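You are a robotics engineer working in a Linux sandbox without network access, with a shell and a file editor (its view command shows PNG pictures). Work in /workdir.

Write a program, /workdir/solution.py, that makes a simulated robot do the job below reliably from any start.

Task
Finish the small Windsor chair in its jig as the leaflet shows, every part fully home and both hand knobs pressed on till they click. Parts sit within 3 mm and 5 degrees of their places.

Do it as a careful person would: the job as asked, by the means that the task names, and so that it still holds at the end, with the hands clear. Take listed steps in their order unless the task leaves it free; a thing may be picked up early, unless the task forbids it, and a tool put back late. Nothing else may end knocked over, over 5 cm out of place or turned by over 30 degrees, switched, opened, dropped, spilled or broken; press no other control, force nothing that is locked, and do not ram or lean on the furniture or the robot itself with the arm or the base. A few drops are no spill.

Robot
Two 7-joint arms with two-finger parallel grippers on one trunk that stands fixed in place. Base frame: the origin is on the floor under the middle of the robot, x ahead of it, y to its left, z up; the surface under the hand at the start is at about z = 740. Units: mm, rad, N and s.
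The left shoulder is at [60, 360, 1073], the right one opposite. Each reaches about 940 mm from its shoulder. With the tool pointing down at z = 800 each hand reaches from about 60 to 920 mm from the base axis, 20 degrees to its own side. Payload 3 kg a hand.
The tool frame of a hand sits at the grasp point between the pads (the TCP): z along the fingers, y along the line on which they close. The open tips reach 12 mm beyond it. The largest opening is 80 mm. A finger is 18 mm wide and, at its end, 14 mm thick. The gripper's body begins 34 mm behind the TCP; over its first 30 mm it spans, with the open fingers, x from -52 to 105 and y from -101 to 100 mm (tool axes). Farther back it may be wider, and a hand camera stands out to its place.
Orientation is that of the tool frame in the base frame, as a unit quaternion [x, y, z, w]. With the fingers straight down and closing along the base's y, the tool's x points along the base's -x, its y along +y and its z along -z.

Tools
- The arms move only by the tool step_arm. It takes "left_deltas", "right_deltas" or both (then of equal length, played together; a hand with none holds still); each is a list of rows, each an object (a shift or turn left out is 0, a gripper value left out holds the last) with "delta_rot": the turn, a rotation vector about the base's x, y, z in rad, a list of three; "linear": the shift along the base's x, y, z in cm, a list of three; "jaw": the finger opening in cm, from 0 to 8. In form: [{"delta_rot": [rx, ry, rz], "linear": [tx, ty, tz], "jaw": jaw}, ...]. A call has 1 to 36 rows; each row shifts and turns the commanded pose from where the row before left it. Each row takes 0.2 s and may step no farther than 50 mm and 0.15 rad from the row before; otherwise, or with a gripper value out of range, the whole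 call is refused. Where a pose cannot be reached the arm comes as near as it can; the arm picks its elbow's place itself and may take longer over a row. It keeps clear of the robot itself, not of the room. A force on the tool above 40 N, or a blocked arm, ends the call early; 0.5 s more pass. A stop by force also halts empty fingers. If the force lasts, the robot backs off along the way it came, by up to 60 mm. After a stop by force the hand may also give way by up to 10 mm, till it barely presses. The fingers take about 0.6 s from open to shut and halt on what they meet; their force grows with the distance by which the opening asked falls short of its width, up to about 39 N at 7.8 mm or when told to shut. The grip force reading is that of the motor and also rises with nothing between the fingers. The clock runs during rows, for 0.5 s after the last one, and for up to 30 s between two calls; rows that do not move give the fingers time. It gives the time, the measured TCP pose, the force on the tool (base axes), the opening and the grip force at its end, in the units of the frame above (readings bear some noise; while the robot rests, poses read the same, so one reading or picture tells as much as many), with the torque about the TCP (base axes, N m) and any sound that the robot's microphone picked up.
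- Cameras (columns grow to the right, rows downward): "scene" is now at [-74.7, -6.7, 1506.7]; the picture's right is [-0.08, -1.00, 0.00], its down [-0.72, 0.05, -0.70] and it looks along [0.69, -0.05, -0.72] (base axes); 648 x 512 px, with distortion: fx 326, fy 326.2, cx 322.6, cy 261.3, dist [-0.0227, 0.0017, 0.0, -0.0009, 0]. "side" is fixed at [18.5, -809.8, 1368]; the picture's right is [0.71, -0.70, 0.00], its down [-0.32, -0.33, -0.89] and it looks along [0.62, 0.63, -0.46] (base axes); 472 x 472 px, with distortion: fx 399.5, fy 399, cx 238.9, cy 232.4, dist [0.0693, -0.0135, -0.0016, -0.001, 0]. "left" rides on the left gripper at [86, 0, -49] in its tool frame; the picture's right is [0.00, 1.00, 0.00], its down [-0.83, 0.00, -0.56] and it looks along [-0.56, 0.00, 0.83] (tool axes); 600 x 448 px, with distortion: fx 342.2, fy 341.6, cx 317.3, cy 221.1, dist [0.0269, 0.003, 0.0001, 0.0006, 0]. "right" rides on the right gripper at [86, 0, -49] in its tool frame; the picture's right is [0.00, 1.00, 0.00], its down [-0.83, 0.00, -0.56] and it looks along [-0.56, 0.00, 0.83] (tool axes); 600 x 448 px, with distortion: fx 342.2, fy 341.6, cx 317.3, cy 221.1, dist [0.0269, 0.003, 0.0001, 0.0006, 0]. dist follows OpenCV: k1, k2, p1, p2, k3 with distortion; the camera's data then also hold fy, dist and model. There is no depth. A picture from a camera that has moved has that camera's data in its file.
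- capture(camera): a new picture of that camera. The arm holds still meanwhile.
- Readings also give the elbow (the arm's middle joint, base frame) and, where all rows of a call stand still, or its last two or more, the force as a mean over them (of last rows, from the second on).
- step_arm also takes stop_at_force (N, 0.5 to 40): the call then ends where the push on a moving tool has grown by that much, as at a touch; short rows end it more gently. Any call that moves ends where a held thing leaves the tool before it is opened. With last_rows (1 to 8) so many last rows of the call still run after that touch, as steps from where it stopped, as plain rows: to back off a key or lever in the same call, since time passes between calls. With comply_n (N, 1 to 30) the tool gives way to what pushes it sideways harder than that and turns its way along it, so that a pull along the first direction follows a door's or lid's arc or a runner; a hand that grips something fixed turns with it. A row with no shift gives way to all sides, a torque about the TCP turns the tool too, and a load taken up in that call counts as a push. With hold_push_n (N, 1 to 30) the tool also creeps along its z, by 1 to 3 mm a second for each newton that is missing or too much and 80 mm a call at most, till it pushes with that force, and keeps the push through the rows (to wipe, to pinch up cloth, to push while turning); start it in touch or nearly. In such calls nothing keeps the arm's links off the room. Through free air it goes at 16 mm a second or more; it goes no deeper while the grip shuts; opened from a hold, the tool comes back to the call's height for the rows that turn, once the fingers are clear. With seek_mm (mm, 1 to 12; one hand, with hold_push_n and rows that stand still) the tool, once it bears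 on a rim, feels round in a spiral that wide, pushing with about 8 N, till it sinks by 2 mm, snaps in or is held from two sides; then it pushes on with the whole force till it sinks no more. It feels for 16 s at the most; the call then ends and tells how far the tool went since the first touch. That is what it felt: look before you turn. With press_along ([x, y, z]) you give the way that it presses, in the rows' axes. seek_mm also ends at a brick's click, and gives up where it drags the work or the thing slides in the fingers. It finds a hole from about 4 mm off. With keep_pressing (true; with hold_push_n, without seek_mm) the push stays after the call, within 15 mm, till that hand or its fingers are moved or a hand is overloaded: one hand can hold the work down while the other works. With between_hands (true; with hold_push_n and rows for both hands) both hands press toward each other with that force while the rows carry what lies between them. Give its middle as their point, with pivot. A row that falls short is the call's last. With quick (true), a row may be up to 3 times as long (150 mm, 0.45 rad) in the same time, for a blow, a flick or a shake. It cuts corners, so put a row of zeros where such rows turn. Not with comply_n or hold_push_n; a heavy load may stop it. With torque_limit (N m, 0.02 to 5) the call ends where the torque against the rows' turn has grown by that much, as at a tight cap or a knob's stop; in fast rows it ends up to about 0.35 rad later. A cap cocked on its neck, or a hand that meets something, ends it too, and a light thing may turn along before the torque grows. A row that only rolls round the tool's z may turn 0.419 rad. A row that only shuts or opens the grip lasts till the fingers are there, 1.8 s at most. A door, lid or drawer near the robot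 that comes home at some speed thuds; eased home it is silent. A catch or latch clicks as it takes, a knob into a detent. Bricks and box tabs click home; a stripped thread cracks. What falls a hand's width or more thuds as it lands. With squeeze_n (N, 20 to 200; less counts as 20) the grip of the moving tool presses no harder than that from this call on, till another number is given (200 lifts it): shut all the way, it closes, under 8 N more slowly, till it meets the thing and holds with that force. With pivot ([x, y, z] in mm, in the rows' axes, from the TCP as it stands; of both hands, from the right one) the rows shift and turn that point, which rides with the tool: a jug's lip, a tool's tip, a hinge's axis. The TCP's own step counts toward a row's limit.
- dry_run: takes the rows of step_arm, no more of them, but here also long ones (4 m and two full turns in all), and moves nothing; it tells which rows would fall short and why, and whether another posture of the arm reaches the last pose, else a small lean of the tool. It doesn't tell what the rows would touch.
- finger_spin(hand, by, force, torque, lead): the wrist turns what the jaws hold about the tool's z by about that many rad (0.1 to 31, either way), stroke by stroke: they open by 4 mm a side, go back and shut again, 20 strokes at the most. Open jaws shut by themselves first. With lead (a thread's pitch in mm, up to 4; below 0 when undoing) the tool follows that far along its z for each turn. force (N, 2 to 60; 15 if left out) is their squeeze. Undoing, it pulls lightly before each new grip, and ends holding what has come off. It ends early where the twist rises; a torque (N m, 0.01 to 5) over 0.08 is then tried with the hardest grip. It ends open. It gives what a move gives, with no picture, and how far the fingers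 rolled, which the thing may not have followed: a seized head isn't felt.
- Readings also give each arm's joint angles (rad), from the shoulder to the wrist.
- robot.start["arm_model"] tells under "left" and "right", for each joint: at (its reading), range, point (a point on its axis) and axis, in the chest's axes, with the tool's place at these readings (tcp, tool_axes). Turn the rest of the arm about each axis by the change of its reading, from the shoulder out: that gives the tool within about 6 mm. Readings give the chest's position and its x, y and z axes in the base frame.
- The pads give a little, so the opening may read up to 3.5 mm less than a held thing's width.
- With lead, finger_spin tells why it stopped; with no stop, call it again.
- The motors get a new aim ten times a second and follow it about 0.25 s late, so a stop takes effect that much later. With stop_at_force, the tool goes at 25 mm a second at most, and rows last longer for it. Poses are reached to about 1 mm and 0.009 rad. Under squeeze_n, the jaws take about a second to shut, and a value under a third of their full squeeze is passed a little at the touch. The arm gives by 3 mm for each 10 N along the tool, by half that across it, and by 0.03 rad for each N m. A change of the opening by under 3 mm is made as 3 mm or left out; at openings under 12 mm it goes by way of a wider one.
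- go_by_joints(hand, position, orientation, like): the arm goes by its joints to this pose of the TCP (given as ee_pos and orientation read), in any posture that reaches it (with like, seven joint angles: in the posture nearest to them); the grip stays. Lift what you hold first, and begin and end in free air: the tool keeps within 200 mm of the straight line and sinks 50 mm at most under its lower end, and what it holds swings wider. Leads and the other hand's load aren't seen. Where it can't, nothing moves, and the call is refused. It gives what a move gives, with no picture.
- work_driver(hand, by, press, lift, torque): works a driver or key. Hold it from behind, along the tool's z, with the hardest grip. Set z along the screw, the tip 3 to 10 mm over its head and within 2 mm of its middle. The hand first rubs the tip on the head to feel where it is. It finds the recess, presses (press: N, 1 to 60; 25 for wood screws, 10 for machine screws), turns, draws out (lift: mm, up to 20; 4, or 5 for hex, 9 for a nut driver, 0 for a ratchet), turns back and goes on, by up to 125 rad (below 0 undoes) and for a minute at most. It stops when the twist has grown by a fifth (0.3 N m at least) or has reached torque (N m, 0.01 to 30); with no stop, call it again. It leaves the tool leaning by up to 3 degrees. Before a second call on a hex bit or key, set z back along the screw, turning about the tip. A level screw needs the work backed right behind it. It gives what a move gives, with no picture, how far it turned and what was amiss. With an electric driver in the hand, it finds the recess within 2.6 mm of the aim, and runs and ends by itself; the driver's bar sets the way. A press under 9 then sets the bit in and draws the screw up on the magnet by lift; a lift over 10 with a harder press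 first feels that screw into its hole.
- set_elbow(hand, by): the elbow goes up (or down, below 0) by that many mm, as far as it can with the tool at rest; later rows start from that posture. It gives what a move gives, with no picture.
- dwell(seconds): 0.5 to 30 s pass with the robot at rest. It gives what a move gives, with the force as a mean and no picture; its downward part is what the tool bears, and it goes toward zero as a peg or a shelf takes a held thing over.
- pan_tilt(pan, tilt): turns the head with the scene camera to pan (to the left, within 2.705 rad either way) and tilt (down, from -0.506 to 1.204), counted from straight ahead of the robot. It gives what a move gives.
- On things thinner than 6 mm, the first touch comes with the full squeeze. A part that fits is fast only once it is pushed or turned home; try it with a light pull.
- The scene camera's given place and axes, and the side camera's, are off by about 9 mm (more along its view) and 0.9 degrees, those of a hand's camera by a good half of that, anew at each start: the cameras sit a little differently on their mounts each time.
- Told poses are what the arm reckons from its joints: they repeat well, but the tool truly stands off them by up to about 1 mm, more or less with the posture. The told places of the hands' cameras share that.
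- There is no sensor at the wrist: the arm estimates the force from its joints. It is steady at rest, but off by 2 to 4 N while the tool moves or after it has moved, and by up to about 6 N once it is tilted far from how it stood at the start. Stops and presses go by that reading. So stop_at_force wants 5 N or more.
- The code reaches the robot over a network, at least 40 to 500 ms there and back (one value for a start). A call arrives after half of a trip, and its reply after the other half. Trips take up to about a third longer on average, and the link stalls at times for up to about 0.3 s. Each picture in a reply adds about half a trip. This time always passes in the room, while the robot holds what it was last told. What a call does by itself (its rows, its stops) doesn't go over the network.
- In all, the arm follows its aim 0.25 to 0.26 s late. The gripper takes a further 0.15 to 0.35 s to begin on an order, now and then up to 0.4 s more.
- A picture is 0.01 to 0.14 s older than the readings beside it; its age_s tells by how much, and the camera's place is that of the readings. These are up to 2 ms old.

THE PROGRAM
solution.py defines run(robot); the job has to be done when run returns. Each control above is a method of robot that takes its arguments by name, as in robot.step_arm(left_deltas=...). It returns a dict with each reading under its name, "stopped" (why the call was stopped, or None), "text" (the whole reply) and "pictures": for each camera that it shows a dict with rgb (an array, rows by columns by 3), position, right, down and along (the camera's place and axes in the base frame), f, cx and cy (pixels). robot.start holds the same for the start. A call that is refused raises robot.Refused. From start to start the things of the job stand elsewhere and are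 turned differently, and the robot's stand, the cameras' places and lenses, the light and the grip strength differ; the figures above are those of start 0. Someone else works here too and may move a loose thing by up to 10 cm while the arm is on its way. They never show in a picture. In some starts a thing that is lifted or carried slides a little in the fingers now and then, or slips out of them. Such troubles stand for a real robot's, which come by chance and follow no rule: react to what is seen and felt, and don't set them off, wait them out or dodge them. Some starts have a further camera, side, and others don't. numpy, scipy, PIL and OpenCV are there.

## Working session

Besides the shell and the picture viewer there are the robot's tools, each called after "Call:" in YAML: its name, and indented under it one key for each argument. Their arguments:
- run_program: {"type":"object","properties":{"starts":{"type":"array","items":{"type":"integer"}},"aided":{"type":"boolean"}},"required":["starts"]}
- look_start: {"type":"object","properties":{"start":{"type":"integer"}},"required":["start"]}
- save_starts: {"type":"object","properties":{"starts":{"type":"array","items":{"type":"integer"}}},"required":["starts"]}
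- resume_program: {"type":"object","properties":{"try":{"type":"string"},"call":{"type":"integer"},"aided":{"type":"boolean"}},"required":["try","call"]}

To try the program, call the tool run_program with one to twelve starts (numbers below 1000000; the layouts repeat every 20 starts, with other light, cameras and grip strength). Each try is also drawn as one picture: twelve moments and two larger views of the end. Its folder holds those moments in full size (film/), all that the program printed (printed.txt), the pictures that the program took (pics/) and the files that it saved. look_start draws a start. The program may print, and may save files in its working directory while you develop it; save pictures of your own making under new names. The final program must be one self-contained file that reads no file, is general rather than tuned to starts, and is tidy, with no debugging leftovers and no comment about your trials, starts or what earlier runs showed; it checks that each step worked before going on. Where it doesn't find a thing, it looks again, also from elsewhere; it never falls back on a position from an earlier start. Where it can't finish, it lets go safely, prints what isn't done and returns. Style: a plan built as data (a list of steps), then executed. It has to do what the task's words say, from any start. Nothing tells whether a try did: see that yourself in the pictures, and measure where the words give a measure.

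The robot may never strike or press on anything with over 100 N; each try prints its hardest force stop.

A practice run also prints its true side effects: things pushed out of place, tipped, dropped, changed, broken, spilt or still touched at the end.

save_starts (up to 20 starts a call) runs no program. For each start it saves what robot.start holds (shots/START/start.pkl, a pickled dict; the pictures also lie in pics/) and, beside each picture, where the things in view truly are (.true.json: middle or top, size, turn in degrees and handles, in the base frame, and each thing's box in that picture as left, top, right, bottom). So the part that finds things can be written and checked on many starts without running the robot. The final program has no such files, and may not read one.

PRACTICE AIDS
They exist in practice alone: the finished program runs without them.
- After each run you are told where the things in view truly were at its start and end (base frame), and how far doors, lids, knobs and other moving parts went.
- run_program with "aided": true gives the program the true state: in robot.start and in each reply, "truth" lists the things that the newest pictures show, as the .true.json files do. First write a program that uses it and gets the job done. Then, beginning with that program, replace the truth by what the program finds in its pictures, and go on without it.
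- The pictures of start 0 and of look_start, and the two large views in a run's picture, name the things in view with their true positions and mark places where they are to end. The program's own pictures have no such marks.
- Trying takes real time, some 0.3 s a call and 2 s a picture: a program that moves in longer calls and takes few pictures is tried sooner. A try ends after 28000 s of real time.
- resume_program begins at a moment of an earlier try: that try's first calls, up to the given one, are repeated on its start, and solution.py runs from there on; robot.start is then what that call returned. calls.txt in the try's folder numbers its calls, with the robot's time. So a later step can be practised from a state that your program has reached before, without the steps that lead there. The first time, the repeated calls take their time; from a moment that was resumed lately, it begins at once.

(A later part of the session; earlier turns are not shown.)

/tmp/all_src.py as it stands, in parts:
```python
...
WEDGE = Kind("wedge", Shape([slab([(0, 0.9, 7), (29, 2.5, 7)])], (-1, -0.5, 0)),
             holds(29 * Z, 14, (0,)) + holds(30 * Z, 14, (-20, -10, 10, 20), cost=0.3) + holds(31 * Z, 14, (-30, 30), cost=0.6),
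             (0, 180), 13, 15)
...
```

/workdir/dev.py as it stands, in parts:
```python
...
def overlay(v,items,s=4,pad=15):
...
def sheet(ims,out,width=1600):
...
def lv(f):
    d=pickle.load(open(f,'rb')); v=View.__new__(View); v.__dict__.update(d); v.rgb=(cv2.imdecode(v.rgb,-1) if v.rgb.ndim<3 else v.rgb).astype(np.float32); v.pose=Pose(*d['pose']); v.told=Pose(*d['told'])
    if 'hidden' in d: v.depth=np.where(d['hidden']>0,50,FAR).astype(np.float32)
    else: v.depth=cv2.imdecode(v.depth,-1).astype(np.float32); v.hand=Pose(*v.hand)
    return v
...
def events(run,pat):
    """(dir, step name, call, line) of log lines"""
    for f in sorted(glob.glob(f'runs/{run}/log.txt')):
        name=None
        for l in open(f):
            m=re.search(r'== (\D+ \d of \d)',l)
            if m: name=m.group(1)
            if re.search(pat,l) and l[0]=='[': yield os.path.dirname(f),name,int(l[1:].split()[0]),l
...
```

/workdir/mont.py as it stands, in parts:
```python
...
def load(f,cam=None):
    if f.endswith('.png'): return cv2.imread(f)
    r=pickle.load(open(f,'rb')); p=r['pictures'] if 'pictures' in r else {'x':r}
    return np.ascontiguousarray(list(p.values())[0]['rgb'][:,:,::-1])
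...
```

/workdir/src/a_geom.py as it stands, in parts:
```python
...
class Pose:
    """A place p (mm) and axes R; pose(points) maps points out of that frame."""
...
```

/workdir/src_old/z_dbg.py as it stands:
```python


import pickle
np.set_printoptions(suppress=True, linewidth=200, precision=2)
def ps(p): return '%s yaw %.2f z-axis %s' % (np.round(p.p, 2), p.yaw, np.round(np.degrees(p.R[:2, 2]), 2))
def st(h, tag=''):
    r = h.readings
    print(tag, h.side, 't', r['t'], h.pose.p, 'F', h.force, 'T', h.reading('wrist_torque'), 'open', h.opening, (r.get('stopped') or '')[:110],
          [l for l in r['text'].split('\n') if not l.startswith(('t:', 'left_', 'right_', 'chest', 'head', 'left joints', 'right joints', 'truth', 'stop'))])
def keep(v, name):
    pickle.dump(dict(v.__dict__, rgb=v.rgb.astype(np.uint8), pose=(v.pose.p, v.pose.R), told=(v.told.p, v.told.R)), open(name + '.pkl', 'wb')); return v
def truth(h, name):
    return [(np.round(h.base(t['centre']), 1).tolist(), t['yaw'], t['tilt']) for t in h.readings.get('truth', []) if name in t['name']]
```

```bash
cd /workdir; cat src/h_job.py src/z_dbg.py; cat dev.py
```

```text
# ---------------------------------------------------------------- the job

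HOVER = 26.0
FIRMEST = 28
DOWN = {"press_along": [0, 0, -1]}
# Tries at a hole, as (mm beside it along the hand's heading, whether to feel round for it).
TRIES = [(0, False), (0, True), (2.5, True), (-2.5, True)]


@dataclass
class Step:
    name: str
    kind: Kind
    home: Pose


def steps(kind, places, height):
    return [Step(kind.name + f" {k + 1} of {len(places)}" * (len(places) > 0), kind, Pose(place + height * Z))
            for k, place in enumerate(places)]


PLAN = (steps(WEDGE, LEG_ENDS, -12) + steps(LONG, LONG_HOLES, -18) + steps(SHORT, SHORT_HOLES, -18)
        + steps(POST, POST_HOLES, -18) + steps(RAIL, [0 * Z], 56) + steps(KNOB, POST_HOLES, 69)
        + steps(CREST, [0 * Z], 145))


def in_fingers(kind, tool, expected, views):
    """Where a held part is, given that it may have slid down or tipped between the pads, and how well that shows."""
    frame = Pose(tool.p, about(Z, bearing(tool.R[:, 1]) - 90))
    inside = frame.inverse() * expected
    guesses = [(0.04 * (drop > 1) + 0.003 * abs(drop) + 0.002 * ahead ** 2 + 0.004 * tip ** 2,
                frame * Pose((ahead, 0, -drop), about(Y, tip)) * inside)
               for drop, ahead, tip in product([0, -1, -2, -4, *range(1, 25)], (0, -1, 1, -2, 2, -3, 3, -4, 4),
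                                               (0, -0.7, 0.7, -1.5, 1.5, -2.5, 2.5, -4, 4))]
    spin = 1e-5 if kind.spins is ROUND else 0.03
    guess = likeliest(kind.shape, guesses, views)
    return fit(kind.shape.plain, guess, views, (2, 1.5, 1.5, 0.02, 0.02, spin), 4, frame)


class Joiner(Workshop):
    """Takes the parts one by one and sets them in."""

    worker = backdrop = None

    # ------------------------------------------------------------ taking a part

    def choose(self, step):
        """Picks the part and the grasp for a step, once that part has been seen from close by."""
        for thing in self.loose(step.kind):
            if thing.lost:
                self.refind(thing)
        while True:
            grasp = plan_grasp({(hand, thing): Room(hand, self.standing(thing))
                                for hand in self.hands for thing in self.loose(step.kind)}, step.home)
            thing = grasp.thing
            self.make_way(grasp.hand)
            if thing.measured:
                return grasp
            self.inspect(grasp.hand, [t for t in self.things if t.holder is thing.holder] if thing.holder else [thing])
            if not thing.measured:
                raise Lost(thing)

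    def make_way(self, hand):
        """Sends the other hand aside if it was the one at work till now."""
        if self.worker is self.other(hand):
            self.park(self.worker)
        self.worker = hand

    def still_there(self, grasp):
        """Looks at the part under the fingers; gives how far it stands from where it was measured."""
        view = self.look(grasp.hand)
        seen, share = fit(grasp.thing.shape, grasp.start, self.bare([view], grasp.thing), (3, 3, 1, 0.003, 0.003, 0.01), 8)
        off = seen.p - grasp.start.p
        note("before grip", share, off, view.tag)  #D
        return off if share > 0.45 and np.linalg.norm(off) < 5 else None

    def come_down(self, grasp, tool):
        """Brings the open fingers down round the part and shuts them; tells what went wrong, if anything."""
        hand, thing, hold = grasp.hand, grasp.thing, grasp.hold
        over = tool.p + (grasp.start(thing.shape.points)[:, 2].max() - tool.p[2] + 18) * Z
        hand.shift(over - hand.pose.p)
        hand.settle(over, within=0.6)
        if hand.shift(tool.p - hand.pose.p, 5, stop_at_force=8)["stopped"] and hand.pose.p[2] > tool.p[2] + 3:
            return "can't be got between the fingers"
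        if not thing.holder and self.still_there(grasp) is None:
            return "isn't where it was"
        hand.grip(0)
        st(hand, "gripped")  #D
        if not hold.width - 4 < hand.opening < hold.width + 2:
            hand.grip(hold.width + 14)
            return "wasn't gripped"

    def take(self, grasp):
        hand, thing, hold = grasp.hand, grasp.thing, grasp.hold
        above = (grasp.start * hold.tool).shifted(rise(thing.kind, grasp.start, hold) * Z)
        self.travel(hand, above, jaw=hold.width + 14)
        self.backdrop = self.look(self.other(hand)) if self.post_watcher(grasp) else None
        off = self.still_there(grasp)
        if off is None:
            raise Lost(thing)
        across = hand.pose.R[:, 1]
        grasp.start = grasp.start.shifted(across * (off @ across))
        tool = grasp.start * hold.tool
        self.clear_way(hand, tool)
        if mishap := self.come_down(grasp, tool):
            hand.shift((above.p[2] - hand.pose.p[2]) * Z, 20)
            raise Lost(thing, mishap)
        pose = hand.pose.inverse() * grasp.start
        hand.load = Load(thing, pose.shifted(-Y * pose(hold.tool.p)[1]), hand.opening)
        hand.shift(40 * Z, 10)
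        st(hand, "lifted")  #D

    def clear_way(self, hand, goal):
        """Makes sure that the arm can go straight to a goal close by."""
        if not hand.reaches(goal):
            self.park(self.other(hand))
            if not hand.reaches(goal):
                hand.barred.append(goal)
                raise Blocked(f"the {hand.side} hand can't reach down there")

    # ------------------------------------------------------------ watching it

    def post_watcher(self, grasp):
        """Puts the other hand where it sees the part, over its place, from the side; tells whether it got there."""
        hand, watcher, kind = grasp.hand, self.other(grasp.hand), grasp.thing.kind
        hover = grasp.goal.shifted((kind.stroke + HOVER) * Z)
        tool = grasp.goal * grasp.hold.tool
        working = [shape for pose in (tool.shifted(height * Z) for height in np.linspace(0, kind.stroke + 70, 3))
                   for shape in [(hand_shape(45), pose)] + hand.posture_at(pose).balls]
        points = hover(kind.shape.points)
        targets = [points.mean(0) + share * np.ptp(points[:, 2]) * Z for share in (-0.45, -0.2, 0.1)]
        sight = Room(watcher, self.standing(grasp.thing) + [(hand_shape(round(grasp.hold.width)), hover * grasp.hold.tool)])
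        facing = bearing(points.mean(0) - watcher.shoulder) - 45 * watcher.sign
        azimuth = min((hand.azimuth(tool) + aside for aside in (90, -90)), key=lambda a: abs(wrap(a - facing)))
        try:
            self.visit(watcher, (targets, azimuth, 22, 290, 0), sight, working, insist=False)
        except Blocked:
            return False
        return True

    def watcher_posted(self, hand):
        return self.backdrop and self.other(hand).pose.near(self.backdrop.hand, 1)

    def anchor(self, view, hidden_by):
        """Sets a view's camera right by the leg ends, where it shows them."""
        seat, share = fit(DISCS, Pose(), [view.behind(hidden_by, 4).behind([(t.shape, t.pose) for t in self.things if t.home])],
                          (1, 1, 0.01, 1e-5, 1e-5, 1e-5), 3, Pose(0 * Z, view.pose.R))
        note("  anchor", share, seat.p, view.tag)  #D
        if share > 0.6 and np.linalg.norm(seat.p) < 2.5:
            view.pose = seat.inverse() * view.pose

    def watch(self, hand, thing):
        """Pictures of a thing on or over the chair from both hands, and of what has changed for the watching one."""
        views = [self.look(h) for h in (hand, self.other(hand))]
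        for view in views:
            self.anchor(view, [(thing.shape, hand.pose * hand.load.pose if hand.load else thing.pose)])
        views = self.bare(views, thing)
        return views + [views[1].less(self.backdrop)] if self.watcher_posted(hand) else views

    def line_up(self, hand, hover):
        """Measures how the held part sits in the fingers and brings it exactly over its place."""
        thing = hand.load.thing
        for _ in range(4):
            views, expected = self.watch(hand, thing), hand.pose * hand.load.pose
            pose, share = in_fingers(thing.kind, hand.pose, expected, views)
            case("hand", thing, hand, expected, views, self.backdrop, pose)  #D
            note("in hand", share, ps(pose), "moved", expected.to(pose) * (1, 1, 1, 57, 57, 57), [round(support(thing.shape, pose, [v]), 2) for v in views])  #D
            if share < 0.35:
                raise Trouble(f"the {thing.kind.name} can't be made out in the fingers")
            hand.load.pose = hand.pose.inverse() * pose
            if thing.kind.spins is ROUND:
                hover = Pose(hover.p, swing(pose.R[:, 2], Z) @ pose.R)
            off = pose.to(hover)
            if np.linalg.norm(off[3:]) > 0.008:
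                hand.go(hover * hand.load.pose.inverse(), pace=15)
            hand.settle(hover.p, hand.load.pose.p)
            if np.linalg.norm(off[:2]) < 3 and abs(off[2]) < 5 and np.linalg.norm(off[3:]) < 0.04:
                return

    # ------------------------------------------------------------ setting it in

    def press_in(self, hand, goal, feel):
        """Lowers the held part into its place and pushes it home; tells whether it went in."""
        kind = hand.load.thing.kind

        def proud():
            return (hand.pose * hand.load.pose).p[2] - goal.p[2]

        def push(force, **options):
            rows = 6 if options else min(36, 6 + int(max(0, proud()) / 2.5))
            reply = hand.play([{}] * rows, hold_push_n=force, **DOWN, **options)
            note("pushed", force, options, proud(), hand.force, hand.opening)  #D
            return reply["text"]

        self.clear_way(hand, hand.pose.shifted(-(proud() + 2) * Z))
        replies = hand.shift(-(proud() + 2) * Z, 3, stop_at_force=10)["text"]
        note("lowered", proud(), hand.force)  #D
        replies += push(kind.push)
        if feel and proud() > kind.stroke - 7:
            replies += push(kind.push, seek_mm=4)
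        if kind is KNOB:
            return "heard" in replies or "heard" in push(FIRMEST) or abs(proud()) < 1.5
        if 2.5 < proud() < kind.stroke - 7:
            push(FIRMEST)
        return proud() < kind.stroke - 7

    def let_go(self, grasp, pose):
        hand, thing = grasp.hand, grasp.thing
        width, hand.load, thing.pose = hand.load.width, None, pose
        hand.grip(width + 10)
        hand.shift(rise(thing.kind, pose, grasp.hold) * Z, 20)

    def put(self, grasp):
        hand, kind = grasp.hand, grasp.thing.kind
        hover = grasp.goal.shifted((kind.stroke + HOVER) * Z)
        self.travel(hand, hover * hand.load.pose.inverse())
        for aside, feel in TRIES:
            if not self.watcher_posted(hand):
                self.post_watcher(grasp)
            self.line_up(hand, hover.shifted(aside * heading(hand.azimuth(hand.pose))))
            if self.press_in(hand, grasp.goal, feel):
                grasp.thing.holder = None
                return self.let_go(grasp, grasp.goal)
            hand.shift((hover.p[2] - (hand.pose * hand.load.pose).p[2]) * Z, 10)
        raise Trouble(f"the {kind.name} won't go in")

    def put_back(self, grasp):
        """Returns the held part to where it was taken from."""
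        hand = grasp.hand
        self.travel(hand, (grasp.start * hand.load.pose.inverse()).shifted(40 * Z))
        hand.settle(grasp.start.p + 40 * Z, hand.load.pose.p)
        hand.shift(-42 * Z, 3, stop_at_force=10)
        if grasp.thing.holder and (hand.pose * hand.load.pose).p[2] > grasp.start.p[2] + 6:
            hand.play([{}] * 6, hold_push_n=8, seek_mm=4, **DOWN)
        self.let_go(grasp, grasp.start)
        grasp.thing.measured = False

    def see_home(self, grasp):
        """Checks in pictures that the part is home, and pushes it on if it stands proud."""
        hand, thing, kind = grasp.hand, grasp.thing, grasp.thing.kind
        for _ in range(3):
            views = self.watch(hand, thing)
            guess = likeliest(kind.shape, [(0.02 * (h > 1), grasp.goal.shifted((x, y, h))) for h, x, y
                                           in product(range(int(min(kind.stroke, 20))), (0, -1, 1), (0, -1, 1))], views)
            pose, share = fit(kind.shape.plain, guess, views, (1.5, 1.5, 1.5, 0.01, 0.01, 0.01), 4)
            proud = pose.p[2] - grasp.goal.p[2]
            case("set", thing, hand, grasp.goal, views, self.backdrop, pose)  #D
            note("set", share, ps(pose), "off", pose.p - grasp.goal.p, [round(support(thing.shape, pose, [v]), 2) for v in views])  #D
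            if share < 0.4:
                raise Lost(thing, "isn't in its place")
            if proud < 2:
                thing.home = True
                return
            tool = (grasp.goal * grasp.hold.tool).shifted(proud * Z)
            hand.shift((tool.p[2] - hand.pose.p[2]) * Z, 5, stop_at_force=8)
            hand.grip(0)
            hand.load = Load(thing, grasp.hold.tool.inverse(), hand.opening)
            hand.play([{}] * 12, hold_push_n=FIRMEST, **DOWN)
            self.let_go(grasp, grasp.goal)
        raise Trouble(f"the {kind.name} won't go fully home")

    def do(self, step):
        """Carries out one step, beginning it anew when something goes wrong."""
        for hand in self.hands:
            hand.barred.clear()
        for tries_left in range(5, -1, -1):
            grasp = None
            try:
                grasp = self.choose(step)
                tool = grasp.hold.tool  #D
                note("==", step.name, grasp.hand.side, "cost", grasp.cost, "tilt", round(angle_between(tool.R[:, 2], -Z)), tool.p, "az",  #D
                     round(grasp.hand.azimuth(grasp.start * tool)), round(grasp.hand.azimuth(grasp.goal * tool)))  #D
                self.take(grasp)
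                self.put(grasp)
                return self.see_home(grasp)
            except Trouble as trouble:
                print(f"{step.name}: {trouble}")
                note("RETRY", step.name, trouble)  #D
                if "slipped" in str(trouble): raise  #D
                if grasp and grasp.hand.load:
                    self.put_back(grasp)
                if not tries_left:
                    raise


import pickle, time, os
np.set_printoptions(suppress=True, linewidth=200, precision=2)
DBG = dict(calls=0, t=0.0, pics=0, log=None, quiet=False)
def ps(p): return '%s yaw %.1f lean %s' % (np.round(p.p, 1), p.yaw, np.round(np.degrees(p.R[:2, 2]), 1))
def note(*a):
    line = '[%d %.0fs cpu%.0f] ' % (DBG['calls'], DBG['t'], time.process_time()) + ' '.join(('%.2f' % x) if isinstance(x, float) else str(x) for x in a)
    if DBG['log'] == 'print': print(line); return
    with open('log.txt', 'a') as f: f.write(line.replace('np.float64', '') + '\n')
def counted(h, control, r):
    DBG['calls'] += 1; DBG['t'] = r.get('t', DBG['t'])
    if control == 'capture': return
    if control in ('dry_run', 'set_elbow'): return
    extra = [l for l in r['text'].split('\n') if l.strip() and not l.startswith(('t:', 'left_', 'right_', 'chest', 'head', 'left joints', 'right joints', 'truth'))]
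    if extra or r.get('stopped'): note('  !', h.side, control, h.pose.p, 'F', h.force, 'open', h.opening, str(extra).replace('the force on the tool changed by as much as was asked; the commanded pose now lies on the row\'s line, as far along as the tool got','FORCE')[:330])
def short(h, path, r):
    if 'fall short' not in r['text']: return
    import re
    k = int(re.search(r'row (\d+)', r['text']).group(1)); o = DBG['shop'].other(h)
    room = Room(h, [(o.shape, o.pose)] + o.posture.balls)
    note('  dry', h.side, r['text'][r['text'].index('('):][:70], 'of', len(path) - 1, 'gap', round(room.gap(path[k], h.opening)), round(room.gap(path[k - 1], h.opening)), 'strain', float(h.strain(path[k])), path[k].p, h.reading('joint angles'))
def st(h, tag=''): note(tag, h.side, h.pose.p, 'F', h.force, 'T', h.reading('wrist_torque'), 'open', h.opening)
def pk(p): return (p.p, p.R)
def keep(v, h, tag=''):
    d = dict(v.__dict__, rgb=cv2.imencode('.png', v.rgb.astype(np.uint8))[1], pose=pk(v.pose), told=pk(v.told), depth=cv2.imencode('.png', np.minimum(v.depth, 65000).astype(np.uint16))[1], hand=pk(h.pose), opening=h.opening, side=h.side)
    v.tag = 'p%03d' % DBG['calls']
    pickle.dump(d, open(v.tag + '.pkl', 'wb')); return v
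def case(what, thing, hand, expected, views, backdrop, pose):
    pickle.dump(dict(what=what, kind=sname(thing), tool=pk(hand.pose), expected=pk(expected), pose=pk(pose), backdrop=backdrop.tag if len(views) > 2 else None,
                     views=[(v.tag, pk(v.pose), cv2.imencode('.png', np.minimum(v.depth, 65000).astype(np.uint16))[1]) for v in views[:2]]), open('case%03d.pkl' % DBG['calls'], 'wb'))
def truth(h, name):
    return [(np.round(h.base(t['centre']), 1).tolist(), t['yaw'], t['tilt']) for t in h.readings.get('truth', []) if name in t['name']]
SHAPES = dict(SEAT=SEAT, JIG=JIG, RACK=RACK, BLOCK=BLOCK, REST=REST, LEAFLET=LEAFLET, OTHER_KIT=OTHER_KIT, UNEXPLORED=UNEXPLORED)
KINDS = dict(WEDGE=WEDGE, LONG=LONG, SHORT=SHORT, POST=POST, RAIL=RAIL, KNOB=KNOB, CREST=CREST)
SHAPES.update({k: v.shape for k, v in KINDS.items()})
def sname(t): return [k for k, v in SHAPES.items() if v is t.shape][0]
def save_state(shop, tag=None):
    s = dict(calls=DBG['calls'], tag=tag, readings={k: v for k, v in shop.hands[0].readings.items() if k not in ('pictures', 'arm_model')}, hands=[(pk(h.base), pk(h.mount)) for h in shop.hands],
             things=[(sname(t), pk(t.pose), shop.things.index(t.holder) if t.holder in shop.things else None, t.home) for t in shop.things], measured=[t.measured for t in shop.things], worker=[getattr(shop, 'worker', None) is h for h in shop.hands])
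    pickle.dump(s, open('state%03d.pkl' % DBG['calls'], 'wb')); note('STATE', tag)
def load_state(shop, f):
    s = pickle.load(open(f, 'rb')); DBG['calls'] = s['calls']
    rd = shop.hands[0].readings; rd.setdefault('arm_model', pickle.load(open('/workdir/shots/0/start.pkl', 'rb'))['arm_model'])
    for k, v in s['readings'].items(): rd.setdefault(k, v)
    for h, (b, m) in zip(shop.hands, s['hands']): h.base, h.mount = Pose(*b), Pose(*m)
    shop.things = [Thing(SHAPES[n], Pose(*p), KINDS.get(n), None, home) for n, p, _, home in s['things']]
    for t, (_, _, k, _) in zip(shop.things, s['things']): t.holder = None if k is None else shop.things[k]
    for t, m in zip(shop.things, s.get('measured', [])): t.measured = m
    for h, w in zip(shop.hands, s.get('worker', [0, 1])):
        if w: shop.worker = h
    return s
import pickle,glob,sys,time,os
_src=''.join(open(f).read() for f in sorted(glob.glob('/workdir/src/[a-z]_*.py')))
open('/tmp/all_src.py','w').write(_src)
exec(compile(_src,'/tmp/all_src.py','exec'))
np.set_printoptions(suppress=True,linewidth=200,precision=2)
def ld(f):
    r=pickle.load(open(f,'rb')); return list(r['pictures'].values())[0] if 'pictures' in r else r
DBG['log']='print'
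def ps_(p): return '%s yaw %.2f z-axis %s'%(np.round(p.p,2),p.yaw,np.round(np.degrees(p.R[:2,2]),2))
def overlay(v,items,s=4,pad=15):
    px=[v.project(p(sh.points)) for sh,p in items]; px=np.concatenate(px); H,W=v.rgb.shape[:2]
    a=np.clip(px.min(0)-pad,0,[W-9,H-9]).astype(int); b=np.clip(px.max(0)+pad,a+8,[W,H]).astype(int)
    im=cv2.resize(np.clip(v.rgb[a[1]:b[1],a[0]:b[0],::-1],0,255).astype(np.uint8),None,fx=s,fy=s,interpolation=cv2.INTER_CUBIC)
    for sh,p in items:
        P,n,f,w=v.edges(sh,p,1.5)
        for q,ww,g in zip(v.project(p(P)),w,f):
            cv2.circle(im,tuple(np.round(((q-a+.5)*s-.5)*8).astype(int).tolist()),8,(0,255,0) if ww>.5 and np.linalg.norm(q-g)<.9 else (0,0,255),-1,cv2.LINE_AA,3)
    return im[::-1,::-1]
def sheet(ims,out,width=1600):
    rows=[[]]
    for i in ims:
        i=i[:,:width]
        if rows[-1] and sum(j.shape[1] for j in rows[-1])+i.shape[1]>width: rows.append([])
        rows[-1].append(i)
    R=[]
    for r in rows:
        h=max(i.shape[0] for i in r); x=np.hstack([np.pad(i,((0,h-i.shape[0]),(0,0),(0,0))) for i in r]); R.append(x)
    w=max(x.shape[1] for x in R)
    cv2.imwrite(out,np.vstack([np.pad(x,((0,0),(0,w-x.shape[1]),(0,0))) for x in R]))
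def lv(f):
    d=pickle.load(open(f,'rb')); v=View.__new__(View); v.__dict__.update(d); v.rgb=(cv2.imdecode(v.rgb,-1) if v.rgb.ndim<3 else v.rgb).astype(np.float32); v.pose=Pose(*d['pose']); v.told=Pose(*d['told'])
    if 'hidden' in d: v.depth=np.where(d['hidden']>0,50,FAR).astype(np.float32)
    else: v.depth=cv2.imdecode(v.depth,-1).astype(np.float32); v.hand=Pose(*v.hand)
    return v
def ortho(v,z,area,res):
    P=np.stack(np.broadcast_arrays(np.arange(area[1],area[0],-res)[:,None],np.arange(area[3],area[2],-res)[None],z),-1)
    uv=v.project(P); return (v.sample(v.rgb,uv)*v.shows(P)[...,None]).astype(np.uint8)[:,:,::-1].copy()

class FakeRobot:
    start={}
def shop_at(f):
    sh=Workshop(FakeRobot()); load_state(sh,f); return sh
def rgb(v): return v.rgb.astype(np.uint8)[::-1,::-1,::-1]
def cost(shape,pose,views):
    e=[]
    for v in views:
        E=v.edges(shape,pose,1.5); r=((v.project(pose(E[0]))-E[2])*E[1]).sum(1); e.append(np.minimum(r*r,1)*E[3]+(1-E[3]))
    return np.concatenate(e).mean()
def tune(make,p0,pose,views,step,freedom=FLAT):
    p=np.array(p0,float)
    for it in range(3):
        for k in range(len(p)):
            c=[]
            for d in (-2,-1,0,1,2):
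                q=p.copy(); q[k]+=d*step[k]/(1+it); sh=make(*q); po,_=fit(sh,pose,views,freedom,reach=3); c.append((cost(sh,po,views),d,q,po))
            _,_,p,pose=min(c,key=lambda c:c[:2])
    return p,round(float(cost(make(*p),pose,views)),2),ps(pose)
import re
def events(run,pat):
    """(dir, step name, call, line) of log lines"""
    for f in sorted(glob.glob(f'runs/{run}/log.txt')):
        name=None
        for l in open(f):
            m=re.search(r'== (\D+ \d of \d)',l)
            if m: name=m.group(1)
            if re.search(pat,l) and l[0]=='[': yield os.path.dirname(f),name,int(l[1:].split()[0]),l
HOMES={s.name:s for s in PLAN}
def upright(v,at,w,z0,z1,res=0.1):
    d=unit((at-v.pose.p)*(1,1,0)); r=np.cross(d,Z)
    P=at+np.arange(-w,w,res)[None,:,None]*r+np.arange(z1,z0,-res)[:,None,None]*Z
    return v.sample(v.rgb,v.project(P),cv2.INTER_CUBIC).clip(0,255).astype(np.uint8)[:,:,::-1].copy()
```

```bash
cd /workdir; grep -n -A40 "== wedge 3" runs/019_start118/log.txt | cut -c1-260 | head -70
```

```text
52:[154 167s cpu26] == wedge 3 of 4 right cost 2.59 tilt 0 [ 0.  0. 29.] az -9 0
53-[161 173s cpu26] before grip 0.76 [-0.19  1.15 -0.14] p161
54-[165 177s cpu26] gripped right [-158.08  259.17 -101.02] F [-0.4 -0.6  0.2] T [-0.05 -0.02  0.21] open 13.40
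55-[166 179s cpu26] lifted right [-158.28  259.36  -60.42] F [-0.9 -3.6 -3.1] T [ 0.34 -0.07 -0.2 ] open 13.40
56-[171 184s cpu27]   anchor 0.83 [-0.08 -0.27 -0.05] p170
57-[171 184s cpu27]   anchor 0.97 [ 0.02 -0.14  0.18] p171
58-[171 184s cpu27] in hand 0.80 [-39.9 -51.1  24.9] yaw -0.1 lean [-0.7 -0.5] moved [ 1.98  1.03 -1.42  0.24 -0.56 -0.13] [1.0, 0.55, 0.34]
59-[177 191s cpu27]   ! right step_arm [-43.2  -53.28  28.67] F [-0.9  0.4 -0.1] open 13.40 ["stopped in row 12 (right hand): FORCE"]
60-[177 191s cpu27] lowered 10.24 [-0.9  0.4 -0.1]
61-[178 193s cpu27] pushed 15 {} 8.45 [-0.7 -1.2 15. ] 13.40
62-[181 195s cpu27]   anchor 0.84 [-0.04 -0.47 -0.02] p180
63-[181 195s cpu27]   anchor 0.97 [-0.01 -0.09  0.15] p181
64-[181 195s cpu27] in hand 0.65 [-44.1 -51.9  22.4] yaw -0.0 lean [1.  0.1] moved [-1.72  0.31  2.69 -0.04  0.67  0.17] [0.72, 0.73, 0.3]
65-[187 202s cpu27]   ! right step_arm [-41.3  -52.28  26.97] F [-1.1 -2.2 -0.6] open 13.40 ["stopped in row 13 (right hand): FORCE"]
66-[187 202s cpu27] lowered 11.23 [-1.1 -2.2 -0.6]
67-[188 204s cpu27] pushed 15 {} 9.82 [ 0.8 -3.6 14.4] 13.40
68-[189 221s cpu27]   ! right step_arm [-38.2  -54.08  16.17] F [ 2.8 -0.7  7.8] open 13.40 ['the right tool went since the first touch: [0.5, -2.3, -9.3]']
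69-[189 221s cpu27] pushed 15 {'seek_mm': 4} 0.42 [ 2.8 -0.7  7.8] 13.40
70-[193 224s cpu28]   anchor 0.65 [-0.11  0.81 -0.07] p192
71-[193 224s cpu28]   anchor 0.94 [-0.55  0.68 -0.02] p193
72-[193 224s cpu28] set 0.24 [-43.1 -53.1  -6.3] yaw 0.0 lean [-0. -0.] off [-1.14 -1.11  5.69] [0.11, 0.34, 0.46]
73-[193 224s cpu28] RETRY wedge 3 of 4 the wedge isn't in its place
74-[201 236s cpu28] TROUBLE le "solution.py", line 1244, in refind
75-    match, pose = self.seek_part(thing.kind, self.bare(views), area)[0]
76-                  ~~~~~~~~~~~~~~^^^^^^^^^^^^^^^^^^^^^^^^^^^^^^^^^^^^
77-  File "solution.py", line 1143, in seek_part
78-    return self.seek(kind.shape, views, kind.shape.stencil(3, BENCH + height), [0] if kind is KNOB else ALL_ROUND,
79-           ~~~~~~~~~^^^^^^^^^^^^^^^^^^^^^^^^^^^^^^^^^^^^^^^^^^^^^^^^^^^^^^^^^^^^^^^^^^^^^^^^^^^^^^^^^^^^^^^^^^^^^^
80-                     height, freedom, area)
81-                     ^^^^^^^^^^^^^^^^^^^^^^
82-  File "solution.py", line 1134, in seek
83-    for score, guess in search(stencil, views, area, yaws, count=5):
84-                        ~~~~~~^^^^^^^^^^^^^^^^^^^^^^^^^^^^^^^^^^^^^
85-  File "solution.py", line 475, in search
86-    along = closed[index + 1] - closed[index]
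87-            ~~~~~~^^^^^^^^^^^
88-IndexError: index 5 is out of bounds for axis 0 with size 5
89-
90-[201 236s cpu28] STATE 99
```

```bash
cd /workdir; cat > t.py <<'E'
from dev import *
d='runs/019_start118/'
ims=[]
for n,c in ((170,171),(171,171),(180,181),(181,181),(192,193),(193,193)):
    v=lv(d+'p%03d.pkl'%n); cs=pickle.load(open(d+'case%03d.pkl'%c,'rb'))
    po=Pose(*cs['pose'])
    ims.append(overlay(v,[(WEDGE.shape,po)],s=5,pad=28))
sheet(ims,'v/a.png',1500)
E
python3 t.py
```

```text
(no output)
```

View /workdir/v/a.png

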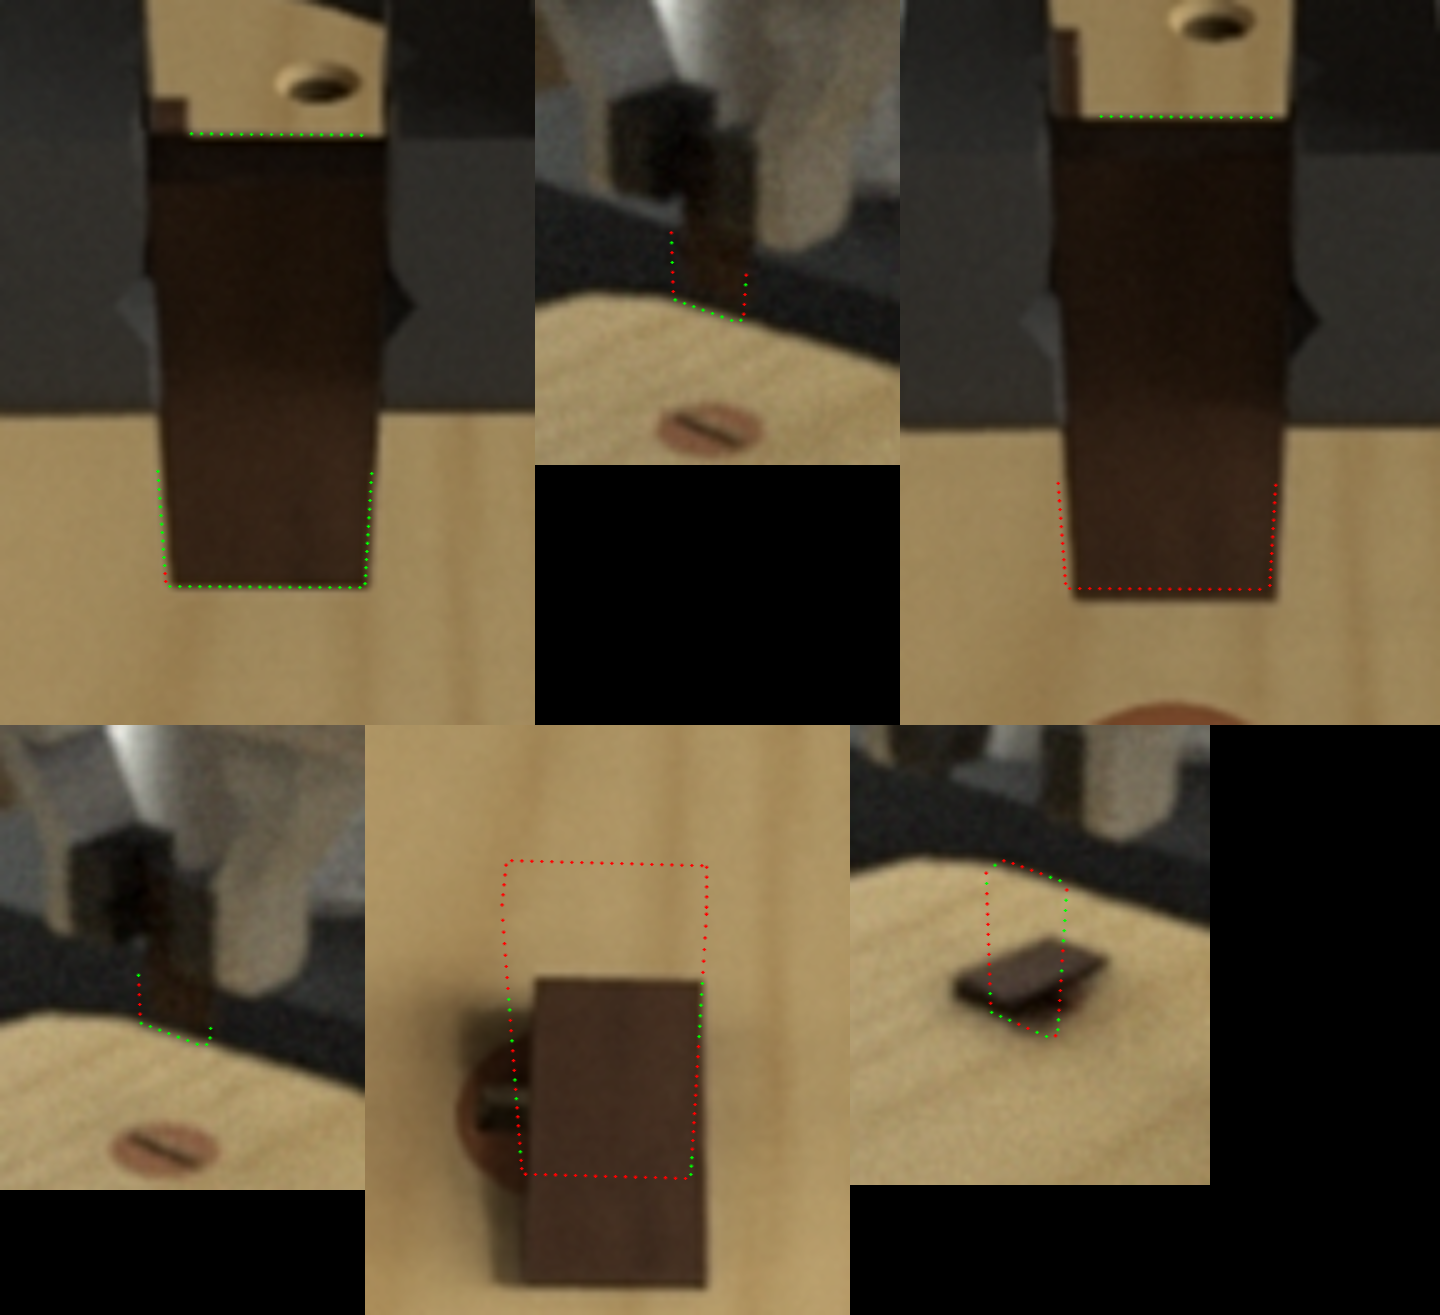

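```bash
cd /workdir; cat > t.py <<'E'
from dev import *
for run in ('017*','019*'):
    last={}
    for d,name,c,l in events(run,'lowered|pushed|in hand'):
        if 'in hand' in l: last[d]=[l[l.index('moved'):].strip()]; continue
        if 'lowered' in l:
            v=float(l.split('lowered')[1].split()[0])
            flag=v>3
            if flag: print('\n',d[5:],name,c,last[d][0],'low',v,end=' ')
        elif flag: print('->',l.split('}')[1].split()[0],'seek' if 'seek' in l else '',end=' ')
E
python3 t.py; echo; grep -h -E "RETRY|barred|no way" runs/019_start*/log.txt | cut -c1-200
```

```text
 017_start100 short spindle 1 of 4 272 moved [-0.14  0.27 -0.38 -0.04 -1.62  0.  ] [0.7222222089767456, 0.7169032096862793] low 16.5 -> 6.70  
 017_start100 short spindle 2 of 4 290 moved [-0.81  0.92  0.06  0.28  0.54  0.  ] [0.6994245052337646, 1.0] low 18.06 -> 18.06  -> 7.05 seek 
 017_start100 short spindle 4 of 4 328 moved [ 0.27 -0.47  1.56 -0.02  0.88  0.  ] [0.843478262424469, 0.9487179517745972] low 18.89 -> 0.99  
 017_start100 arm post 2 of 2 368 moved [-0.26 -0.89 -0.91 -0.43  0.5   0.  ] [0.4302341341972351, 0.9107142686843872] low 15.92 -> -0.48  
 017_start101 wedge 4 of 4 141 moved [-0.37 -0.19 -0.59  0.08 -1.23  0.23] [1.0, 0.2222222238779068] low 10.12 -> -0.98  
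 017_start102 wedge 1 of 4 77 moved [ 1.14  0.36 -0.62  0.26 -0.51 -0.43] [0.8041419982910156, 0.800000011920929] low 11.2 -> -1.00  
 017_start102 short spindle 1 of 4 259 moved [-0.56 -2.29  1.11 -0.41 -1.4  -0.  ] [0.7477847933769226, 0.46000000834465027] low 19.09 -> 18.98  -> 1.15 seek 
 017_start102 short spindle 3 of 4 299 moved [ 0.61 -0.71 -0.42 -0.99 -0.04 -0.  ] [0.7727108001708984, 1.0] low 16.08 -> -0.52  
 017_start102 short spindle 4 of 4 317 moved [ 1.26 -0.49 -1.48  0.28  0.11  0.  ] [0.4421270787715912, 0.9285714030265808] low 15.89 -> -1.71  
 017_start103 wedge 4 of 4 144 moved [-0.84  1.94 -3.01  0.71 -0.65 -0.38] [0.37065574526786804, 0.8706239461898804] low 8.0 -> 6.69  -> -0.48 seek 
 017_start103 arm post 1 of 2 344 moved [-0.29  2.19  1.97  0.67 -0.18 -0.  ] [0.7411860227584839, 0.5138888955116272] low 19.26 -> 1.25  
 017_start104 long spindle 1 of 5 169 moved [-0.43 -0.42  0.16 -0.1   1.08 -0.  ] [0.9941349029541016, 0.0] low 15.82 -> 0.14  
 017_start105 wedge 1 of 4 79 moved [ 1.73 -0.12 -0.37  0.1  -0.98 -0.14] [1.0, 0.25] low 10.39 -> -1.52  
 017_start105 short spindle 1 of 4 282 moved [ 1.02  1.55 -1.89 -0.63  1.47  0.  ] [0.7588235139846802, 0.23743146657943726] low 16.53 -> 16.45  -> 13.85 seek 
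 017_start105 short spindle 1 of 4 292 moved [ 0.11 -0.08  2.2   0.04 -0.5   0.  ] [0.7393972277641296, 0.28870704770088196] low 15.81 -> 15.71  -> 13.02 seek 
 017_start105 short spindle 1 of 4 302 moved [ 0.09  0.21  3.15  0.23 -0.52 -0.  ] [0.7823607325553894, 0.4327252209186554] low 16.25 -> 16.15  -> 13.72 seek 
 017_start107 short spindle 1 of 4 268 moved [ 0.27 -0.81  0.38 -0.97  0.02 -0.  ] [0.5901639461517334, 0.9019607901573181] low 18.7 -> 18.40  -> 0.53 seek 
 017_start107 short spindle 3 of 4 308 moved [ 1.72  0.46 -0.03  0.2   0.61 -0.  ] [0.856299877166748, 0.8823529481887817] low 15.88 -> -0.51  
 017_start107 short spindle 4 of 4 328 moved [ 0.69  0.51 -0.33 -0.25  0.27  0.  ] [0.8063083291053772, 0.9767441749572754] low 15.95 -> -0.74  
 017_start108 short spindle 1 of 4 270 moved [ 0.4   0.09  2.19 -0.22  0.2  -0.  ] [0.6491867303848267, 0.23773710429668427] low 15.09 -> 14.79  -> 12.00 seek 
 017_start108 short spindle 1 of 4 280 moved [ 0.18 -0.45 -1.9  -0.93  0.45  0.  ] [0.6430861353874207, 0.19529639184474945] low 10.08 -> 10.00  
 017_start108 short spindle 3 of 4 319 moved [-0.46  1.36  1.44  1.21 -0.27 -0.  ] [0.6074975728988647, 0.8222222328186035] low 19.16 -> 18.86  -> 0.66 seek 
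 017_start109 wedge 3 of 4 116 moved [ 2.08  0.69 -0.86  0.28 -0.49 -0.03] [1.0, 0.4665299952030182] low 10.66 -> -0.94  
 017_start109 short spindle 3 of 4 308 moved [ 0.35  1.87  0.02  1.51 -0.19 -0.  ] [0.6877437233924866, 0.604651153087616] low 17.62 -> 5.42  
 017_start110 wedge 3 of 4 132 moved [-0.54 -0.04  0.95  0.17 -1.49  0.1 ] [0.9682539701461792, 0.8975951671600342] low 10.85 -> -0.65  
 017_start110 wedge 4 of 4 152 moved [ 2.86 -0.63 -0.86  1.03 -0.64 -0.5 ] [1.0, 0.22681456804275513] low 10.95 -> -1.44  
 017_start110 short spindle 2 of 4 298 moved [ 0.56 -0.83 -0.53 -0.84  0.36  0.  ] [0.5669403672218323, 0.9344262480735779] low 15.76 -> -0.64  
 017_start110 short spindle 3 of 4 318 moved [0.63 0.31 0.07 0.58 0.46 0.  ] [0.9369677901268005, 0.8958333134651184] low 15.46 -> -0.44  
 017_start111 wedge 3 of 4 123 moved [-0.07  0.02  0.16 -0.01  0.21  0.04] [1.0, 1.0] low 11.67 -> 0.27  
 017_start111 short spindle 2 of 4 285 moved [-0.15 -0.51  0.49 -0.1  -0.03  0.  ] [0.6639733910560608, 0.9814814925193787] low 17.36 -> 0.36  
 017_start111 short spindle 4 of 4 326 moved [-1.57 -0.67  0.36 -0.46  0.85 -0.  ] [0.8248376846313477, 0.9111111164093018] low 17.63 -> 0.22  
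 017_start111 arm post 2 of 2 363 moved [-0.03 -0.41 -0.71  0.5   0.16 -0.  ] [0.7302900552749634, 0.8221945762634277] low 15.96 -> -0.94  
 019_start108 wedge 4 of 4 204 moved [ 0.21  0.52  0.8   0.13 -1.92 -0.07] [1.0, 0.86, 0.79] low 10.95 -> -0.35  
 019_start109 wedge 2 of 4 141 moved [-0.13 -0.2  -0.09  0.19 -1.45 -0.63] [1.0, 0.76] low 11.44 -> -1.06  
 019_start112 wedge 1 of 4 138 moved [ 1.72  0.95 -0.96 -0.14 -0.35  0.23] [0.97, 0.65, 0.33] low 10.85 -> 9.76  
 019_start112 wedge 3 of 4 215 moved [ 1.97  0.46 -0.79  0.07 -0.77  0.37] [1.0, 0.35, 0.37] low 10.09 -> -2.11  
 019_start112 long spindle 2 of 5 313 moved [ 1.77  0.28  2.23  0.26 -0.71  0.  ] [0.88, 0.89, 0.77] low 19.95 -> 19.75  
 019_start112 long spindle 2 of 5 326 moved [-0.17 -0.49  1.1  -0.1   0.    0.  ] [0.87, 0.77, 0.86] low 3.24 -> 3.05  -> -10.45  
 019_start112 short spindle 2 of 4 467 moved [ 0.7  -0.7  -0.67  0.75  0.35  0.  ] [0.99, 0.95, 0.12] low 3.95 -> -1.03  
 019_start112 short spindle 3 of 4 494 moved [ 0.41 -0.5  -0.27  0.19 -0.43 -0.  ] [1.0, 1.0, 0.77] low 15.74 -> -0.45  
 019_start113 wedge 3 of 4 184 moved [ 1.38  0.08 -0.47  0.58 -0.64 -0.71] [1.0, 0.41, 0.36] low 10.85 -> 10.16  
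 019_start113 wedge 4 of 4 227 moved [ 1.96 -1.06 -0.75 -0.15 -0.1  -0.22] [1.0, 0.62, 0.56] low 10.69 -> 9.70  
 019_start113 wedge 4 of 4 243 moved [ 0.29  0.11 -0.13 -0.09  0.86 -0.11] [1.0, 0.71, 0.53] low 11.63 -> -0.18  
 019_start113 short spindle 3 of 4 472 moved [-0.72  0.05  0.01 -0.11  0.27 -0.  ] [0.98, 1.0, 0.98] low 15.72 -> -0.18  
 019_start113 arm post 2 of 2 549 moved [-0.37  0.19 -0.32  0.29  0.14  0.  ] [0.87, 1.0, 0.98] low 15.92 -> -0.67  
 019_start114 wedge 1 of 4 122 moved [ 2.03  0.13 -0.76  0.21 -0.63  0.11] [1.0, 0.22] low 10.72 -> -1.29  
 019_start114 long spindle 2 of 5 270 moved [ 0.65  0.06 -1.06 -0.5  -0.12 -0.  ] [0.68, 0.72, 0.49] low 15.62 -> 15.42  
 019_start114 long spindle 2 of 5 284 moved [-0.1   0.08 -1.78 -0.03  0.09 -0.  ] [0.65, 0.83, 0.54] low 11.38 -> 11.18  -> 10.38 seek -> 9.69  
 019_start114 short spindle 3 of 4 451 moved [ 0.05  0.05  0.16 -0.27  0.11  0.  ] [0.91, 0.77, 0.9] low 17.26 -> 4.36  -> -0.15  
 019_start114 short spindle 4 of 4 479 moved [-0.8   0.99 -0.72  0.08 -0.37 -0.  ] [0.97, 0.98, 0.78] low 15.78 -> -0.83  
 019_start114 arm post 2 of 2 534 moved [ 0.08  0.16  0.72  0.24 -0.39  0.  ] [0.88, 0.55, 0.53] low 16.92 -> 0.52  
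 019_start115 wedge 1 of 4 123 moved [ 0.88 -0.69 -0.5  -0.26 -1.07  0.39] [1.0, 0.52, 0.18] low 10.58 -> -1.52  
 019_start115 wedge 3 of 4 183 moved [ 1.73 -0.48 -0.46  0.29 -0.38 -0.63] [1.0, 0.43, 0.2] low 11.13 -> -1.57  
 019_start115 wedge 4 of 4 213 moved [ 0.01  1.16 -1.66  0.32 -0.39 -0.23] [0.89, 0.77, 0.74] low 9.91 -> 9.71  
 019_start115 short spindle 1 of 4 389 moved [ 0.28 -0.58 -1.87  0.07 -0.58  0.  ] [0.79, 0.91, 0.87] low 18.45 -> 18.15  
 019_start115 short spindle 1 of 4 399 moved [ 0.7   0.55  0.58  0.47  0.21 -0.  ] [0.81, 0.92, 0.92] low 17.24 -> 4.15  -> 0.45  
 019_start115 short spindle 3 of 4 461 moved [ 0.17  0.02 -1.05  0.01 -0.44 -0.  ] [0.99, 0.51, 0.79] low 14.65 -> -1.55  
 019_start115 arm post 1 of 2 515 moved [ 1.29  0.02 -1.27  0.33 -0.71  0.  ] [0.85, 0.95, 0.73] low 14.71 -> -1.99  
 019_start115 arm post 2 of 2 545 moved [ 0.97  0.03  0.08 -0.18  0.11  0.  ] [0.86, 0.97, 0.95] low 16.53 -> -0.06  
 019_start115 hand knob 2 of 2 738 moved [-2.02 -0.16  1.18  0.14 -0.74 -0.  ] [0.65, 0.0, 0.0] low 5.18 -> -0.54  -> -2.25  
 019_start116 wedge 3 of 4 190 moved [ 1.79 -0.4  -0.63 -0.27 -1.21 -0.09] [1.0, 0.23, 0.23] low 11.49 -> -0.61  
 019_start116 short spindle 4 of 4 472 moved [ 0.39  0.53  0.05 -0.07  0.05 -0.  ] [0.99, 1.0, 0.83] low 16.22 -> -0.28  
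 019_start116 arm post 2 of 2 529 moved [-0.15  0.62 -0.17 -0.08  0.04  0.  ] [0.85, 1.0, 0.97] low 16.28 -> -0.12  
 019_start117 wedge 4 of 4 203 moved [ 2.01 -0.25 -0.   -0.07 -0.32  0.31] [0.94, 0.73, 0.73] low 11.68 -> -0.31  
 019_start117 short spindle 4 of 4 456 moved [ 0.89  0.41 -0.09  0.02 -0.14 -0.  ] [0.88, 1.0, 1.0] low 16.1 -> -0.20  
 019_start117 hand knob 2 of 2 624 moved [-2.8   0.49  1.13  0.08 -0.43  0.  ] [0.75, 0.0, 0.0] low 7.44 -> -1.78  
 019_start118 wedge 3 of 4 177 moved [ 1.98  1.03 -1.42  0.24 -0.56 -0.13] [1.0, 0.55, 0.34] low 10.24 -> 8.45  
 019_start118 wedge 3 of 4 187 moved [-1.72  0.31  2.69 -0.04  0.67  0.17] [0.72, 0.73, 0.3] low 11.23 -> 9.82  -> 0.42 seek 
 019_start119 wedge 3 of 4 184 moved [ 1.66  0.08 -0.82 -0.05 -0.81 -0.16] [1.0, 0.24, 0.31] low 10.54 -> -2.25  
 019_start119 short spindle 1 of 4 391 moved [-0.02 -0.47  0.5   0.29  0.28 -0.  ] [0.84, 0.9, 0.98] low 16.52 -> -0.57  
 019_start119 short spindle 3 of 4 447 moved [-0.08  0.19  1.47  0.21  0.21 -0.  ] [0.93, 0.72, 0.64] low 18.82 -> 3.21  -> -8.99  
[656 878s cpu72] RETRY crest rail 1 of 1 the crest rail isn't where it was
[95 99s cpu20] RETRY wedge 1 of 4 the wedge isn't where it was
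[708 824s cpu82] RETRY crest rail 1 of 1 the crest rail isn't where it was
[662 776s cpu79]   barred left there is no clear way for the left hand [-19.72  88.   120.94]
[662 776s cpu79] RETRY hand knob 2 of 2 there is no clear way for the left hand
[695 816s cpu86]   barred left there is no clear way for the left hand [-19.76  87.8  119.94]
[695 816s cpu86] RETRY hand knob 2 of 2 there is no clear way for the left hand
[193 224s cpu28] RETRY wedge 3 of 4 the wedge isn't in its place
[679 898s cpu80] RETRY hand knob 2 of 2 the hand knob can't be made out in the fingers
```

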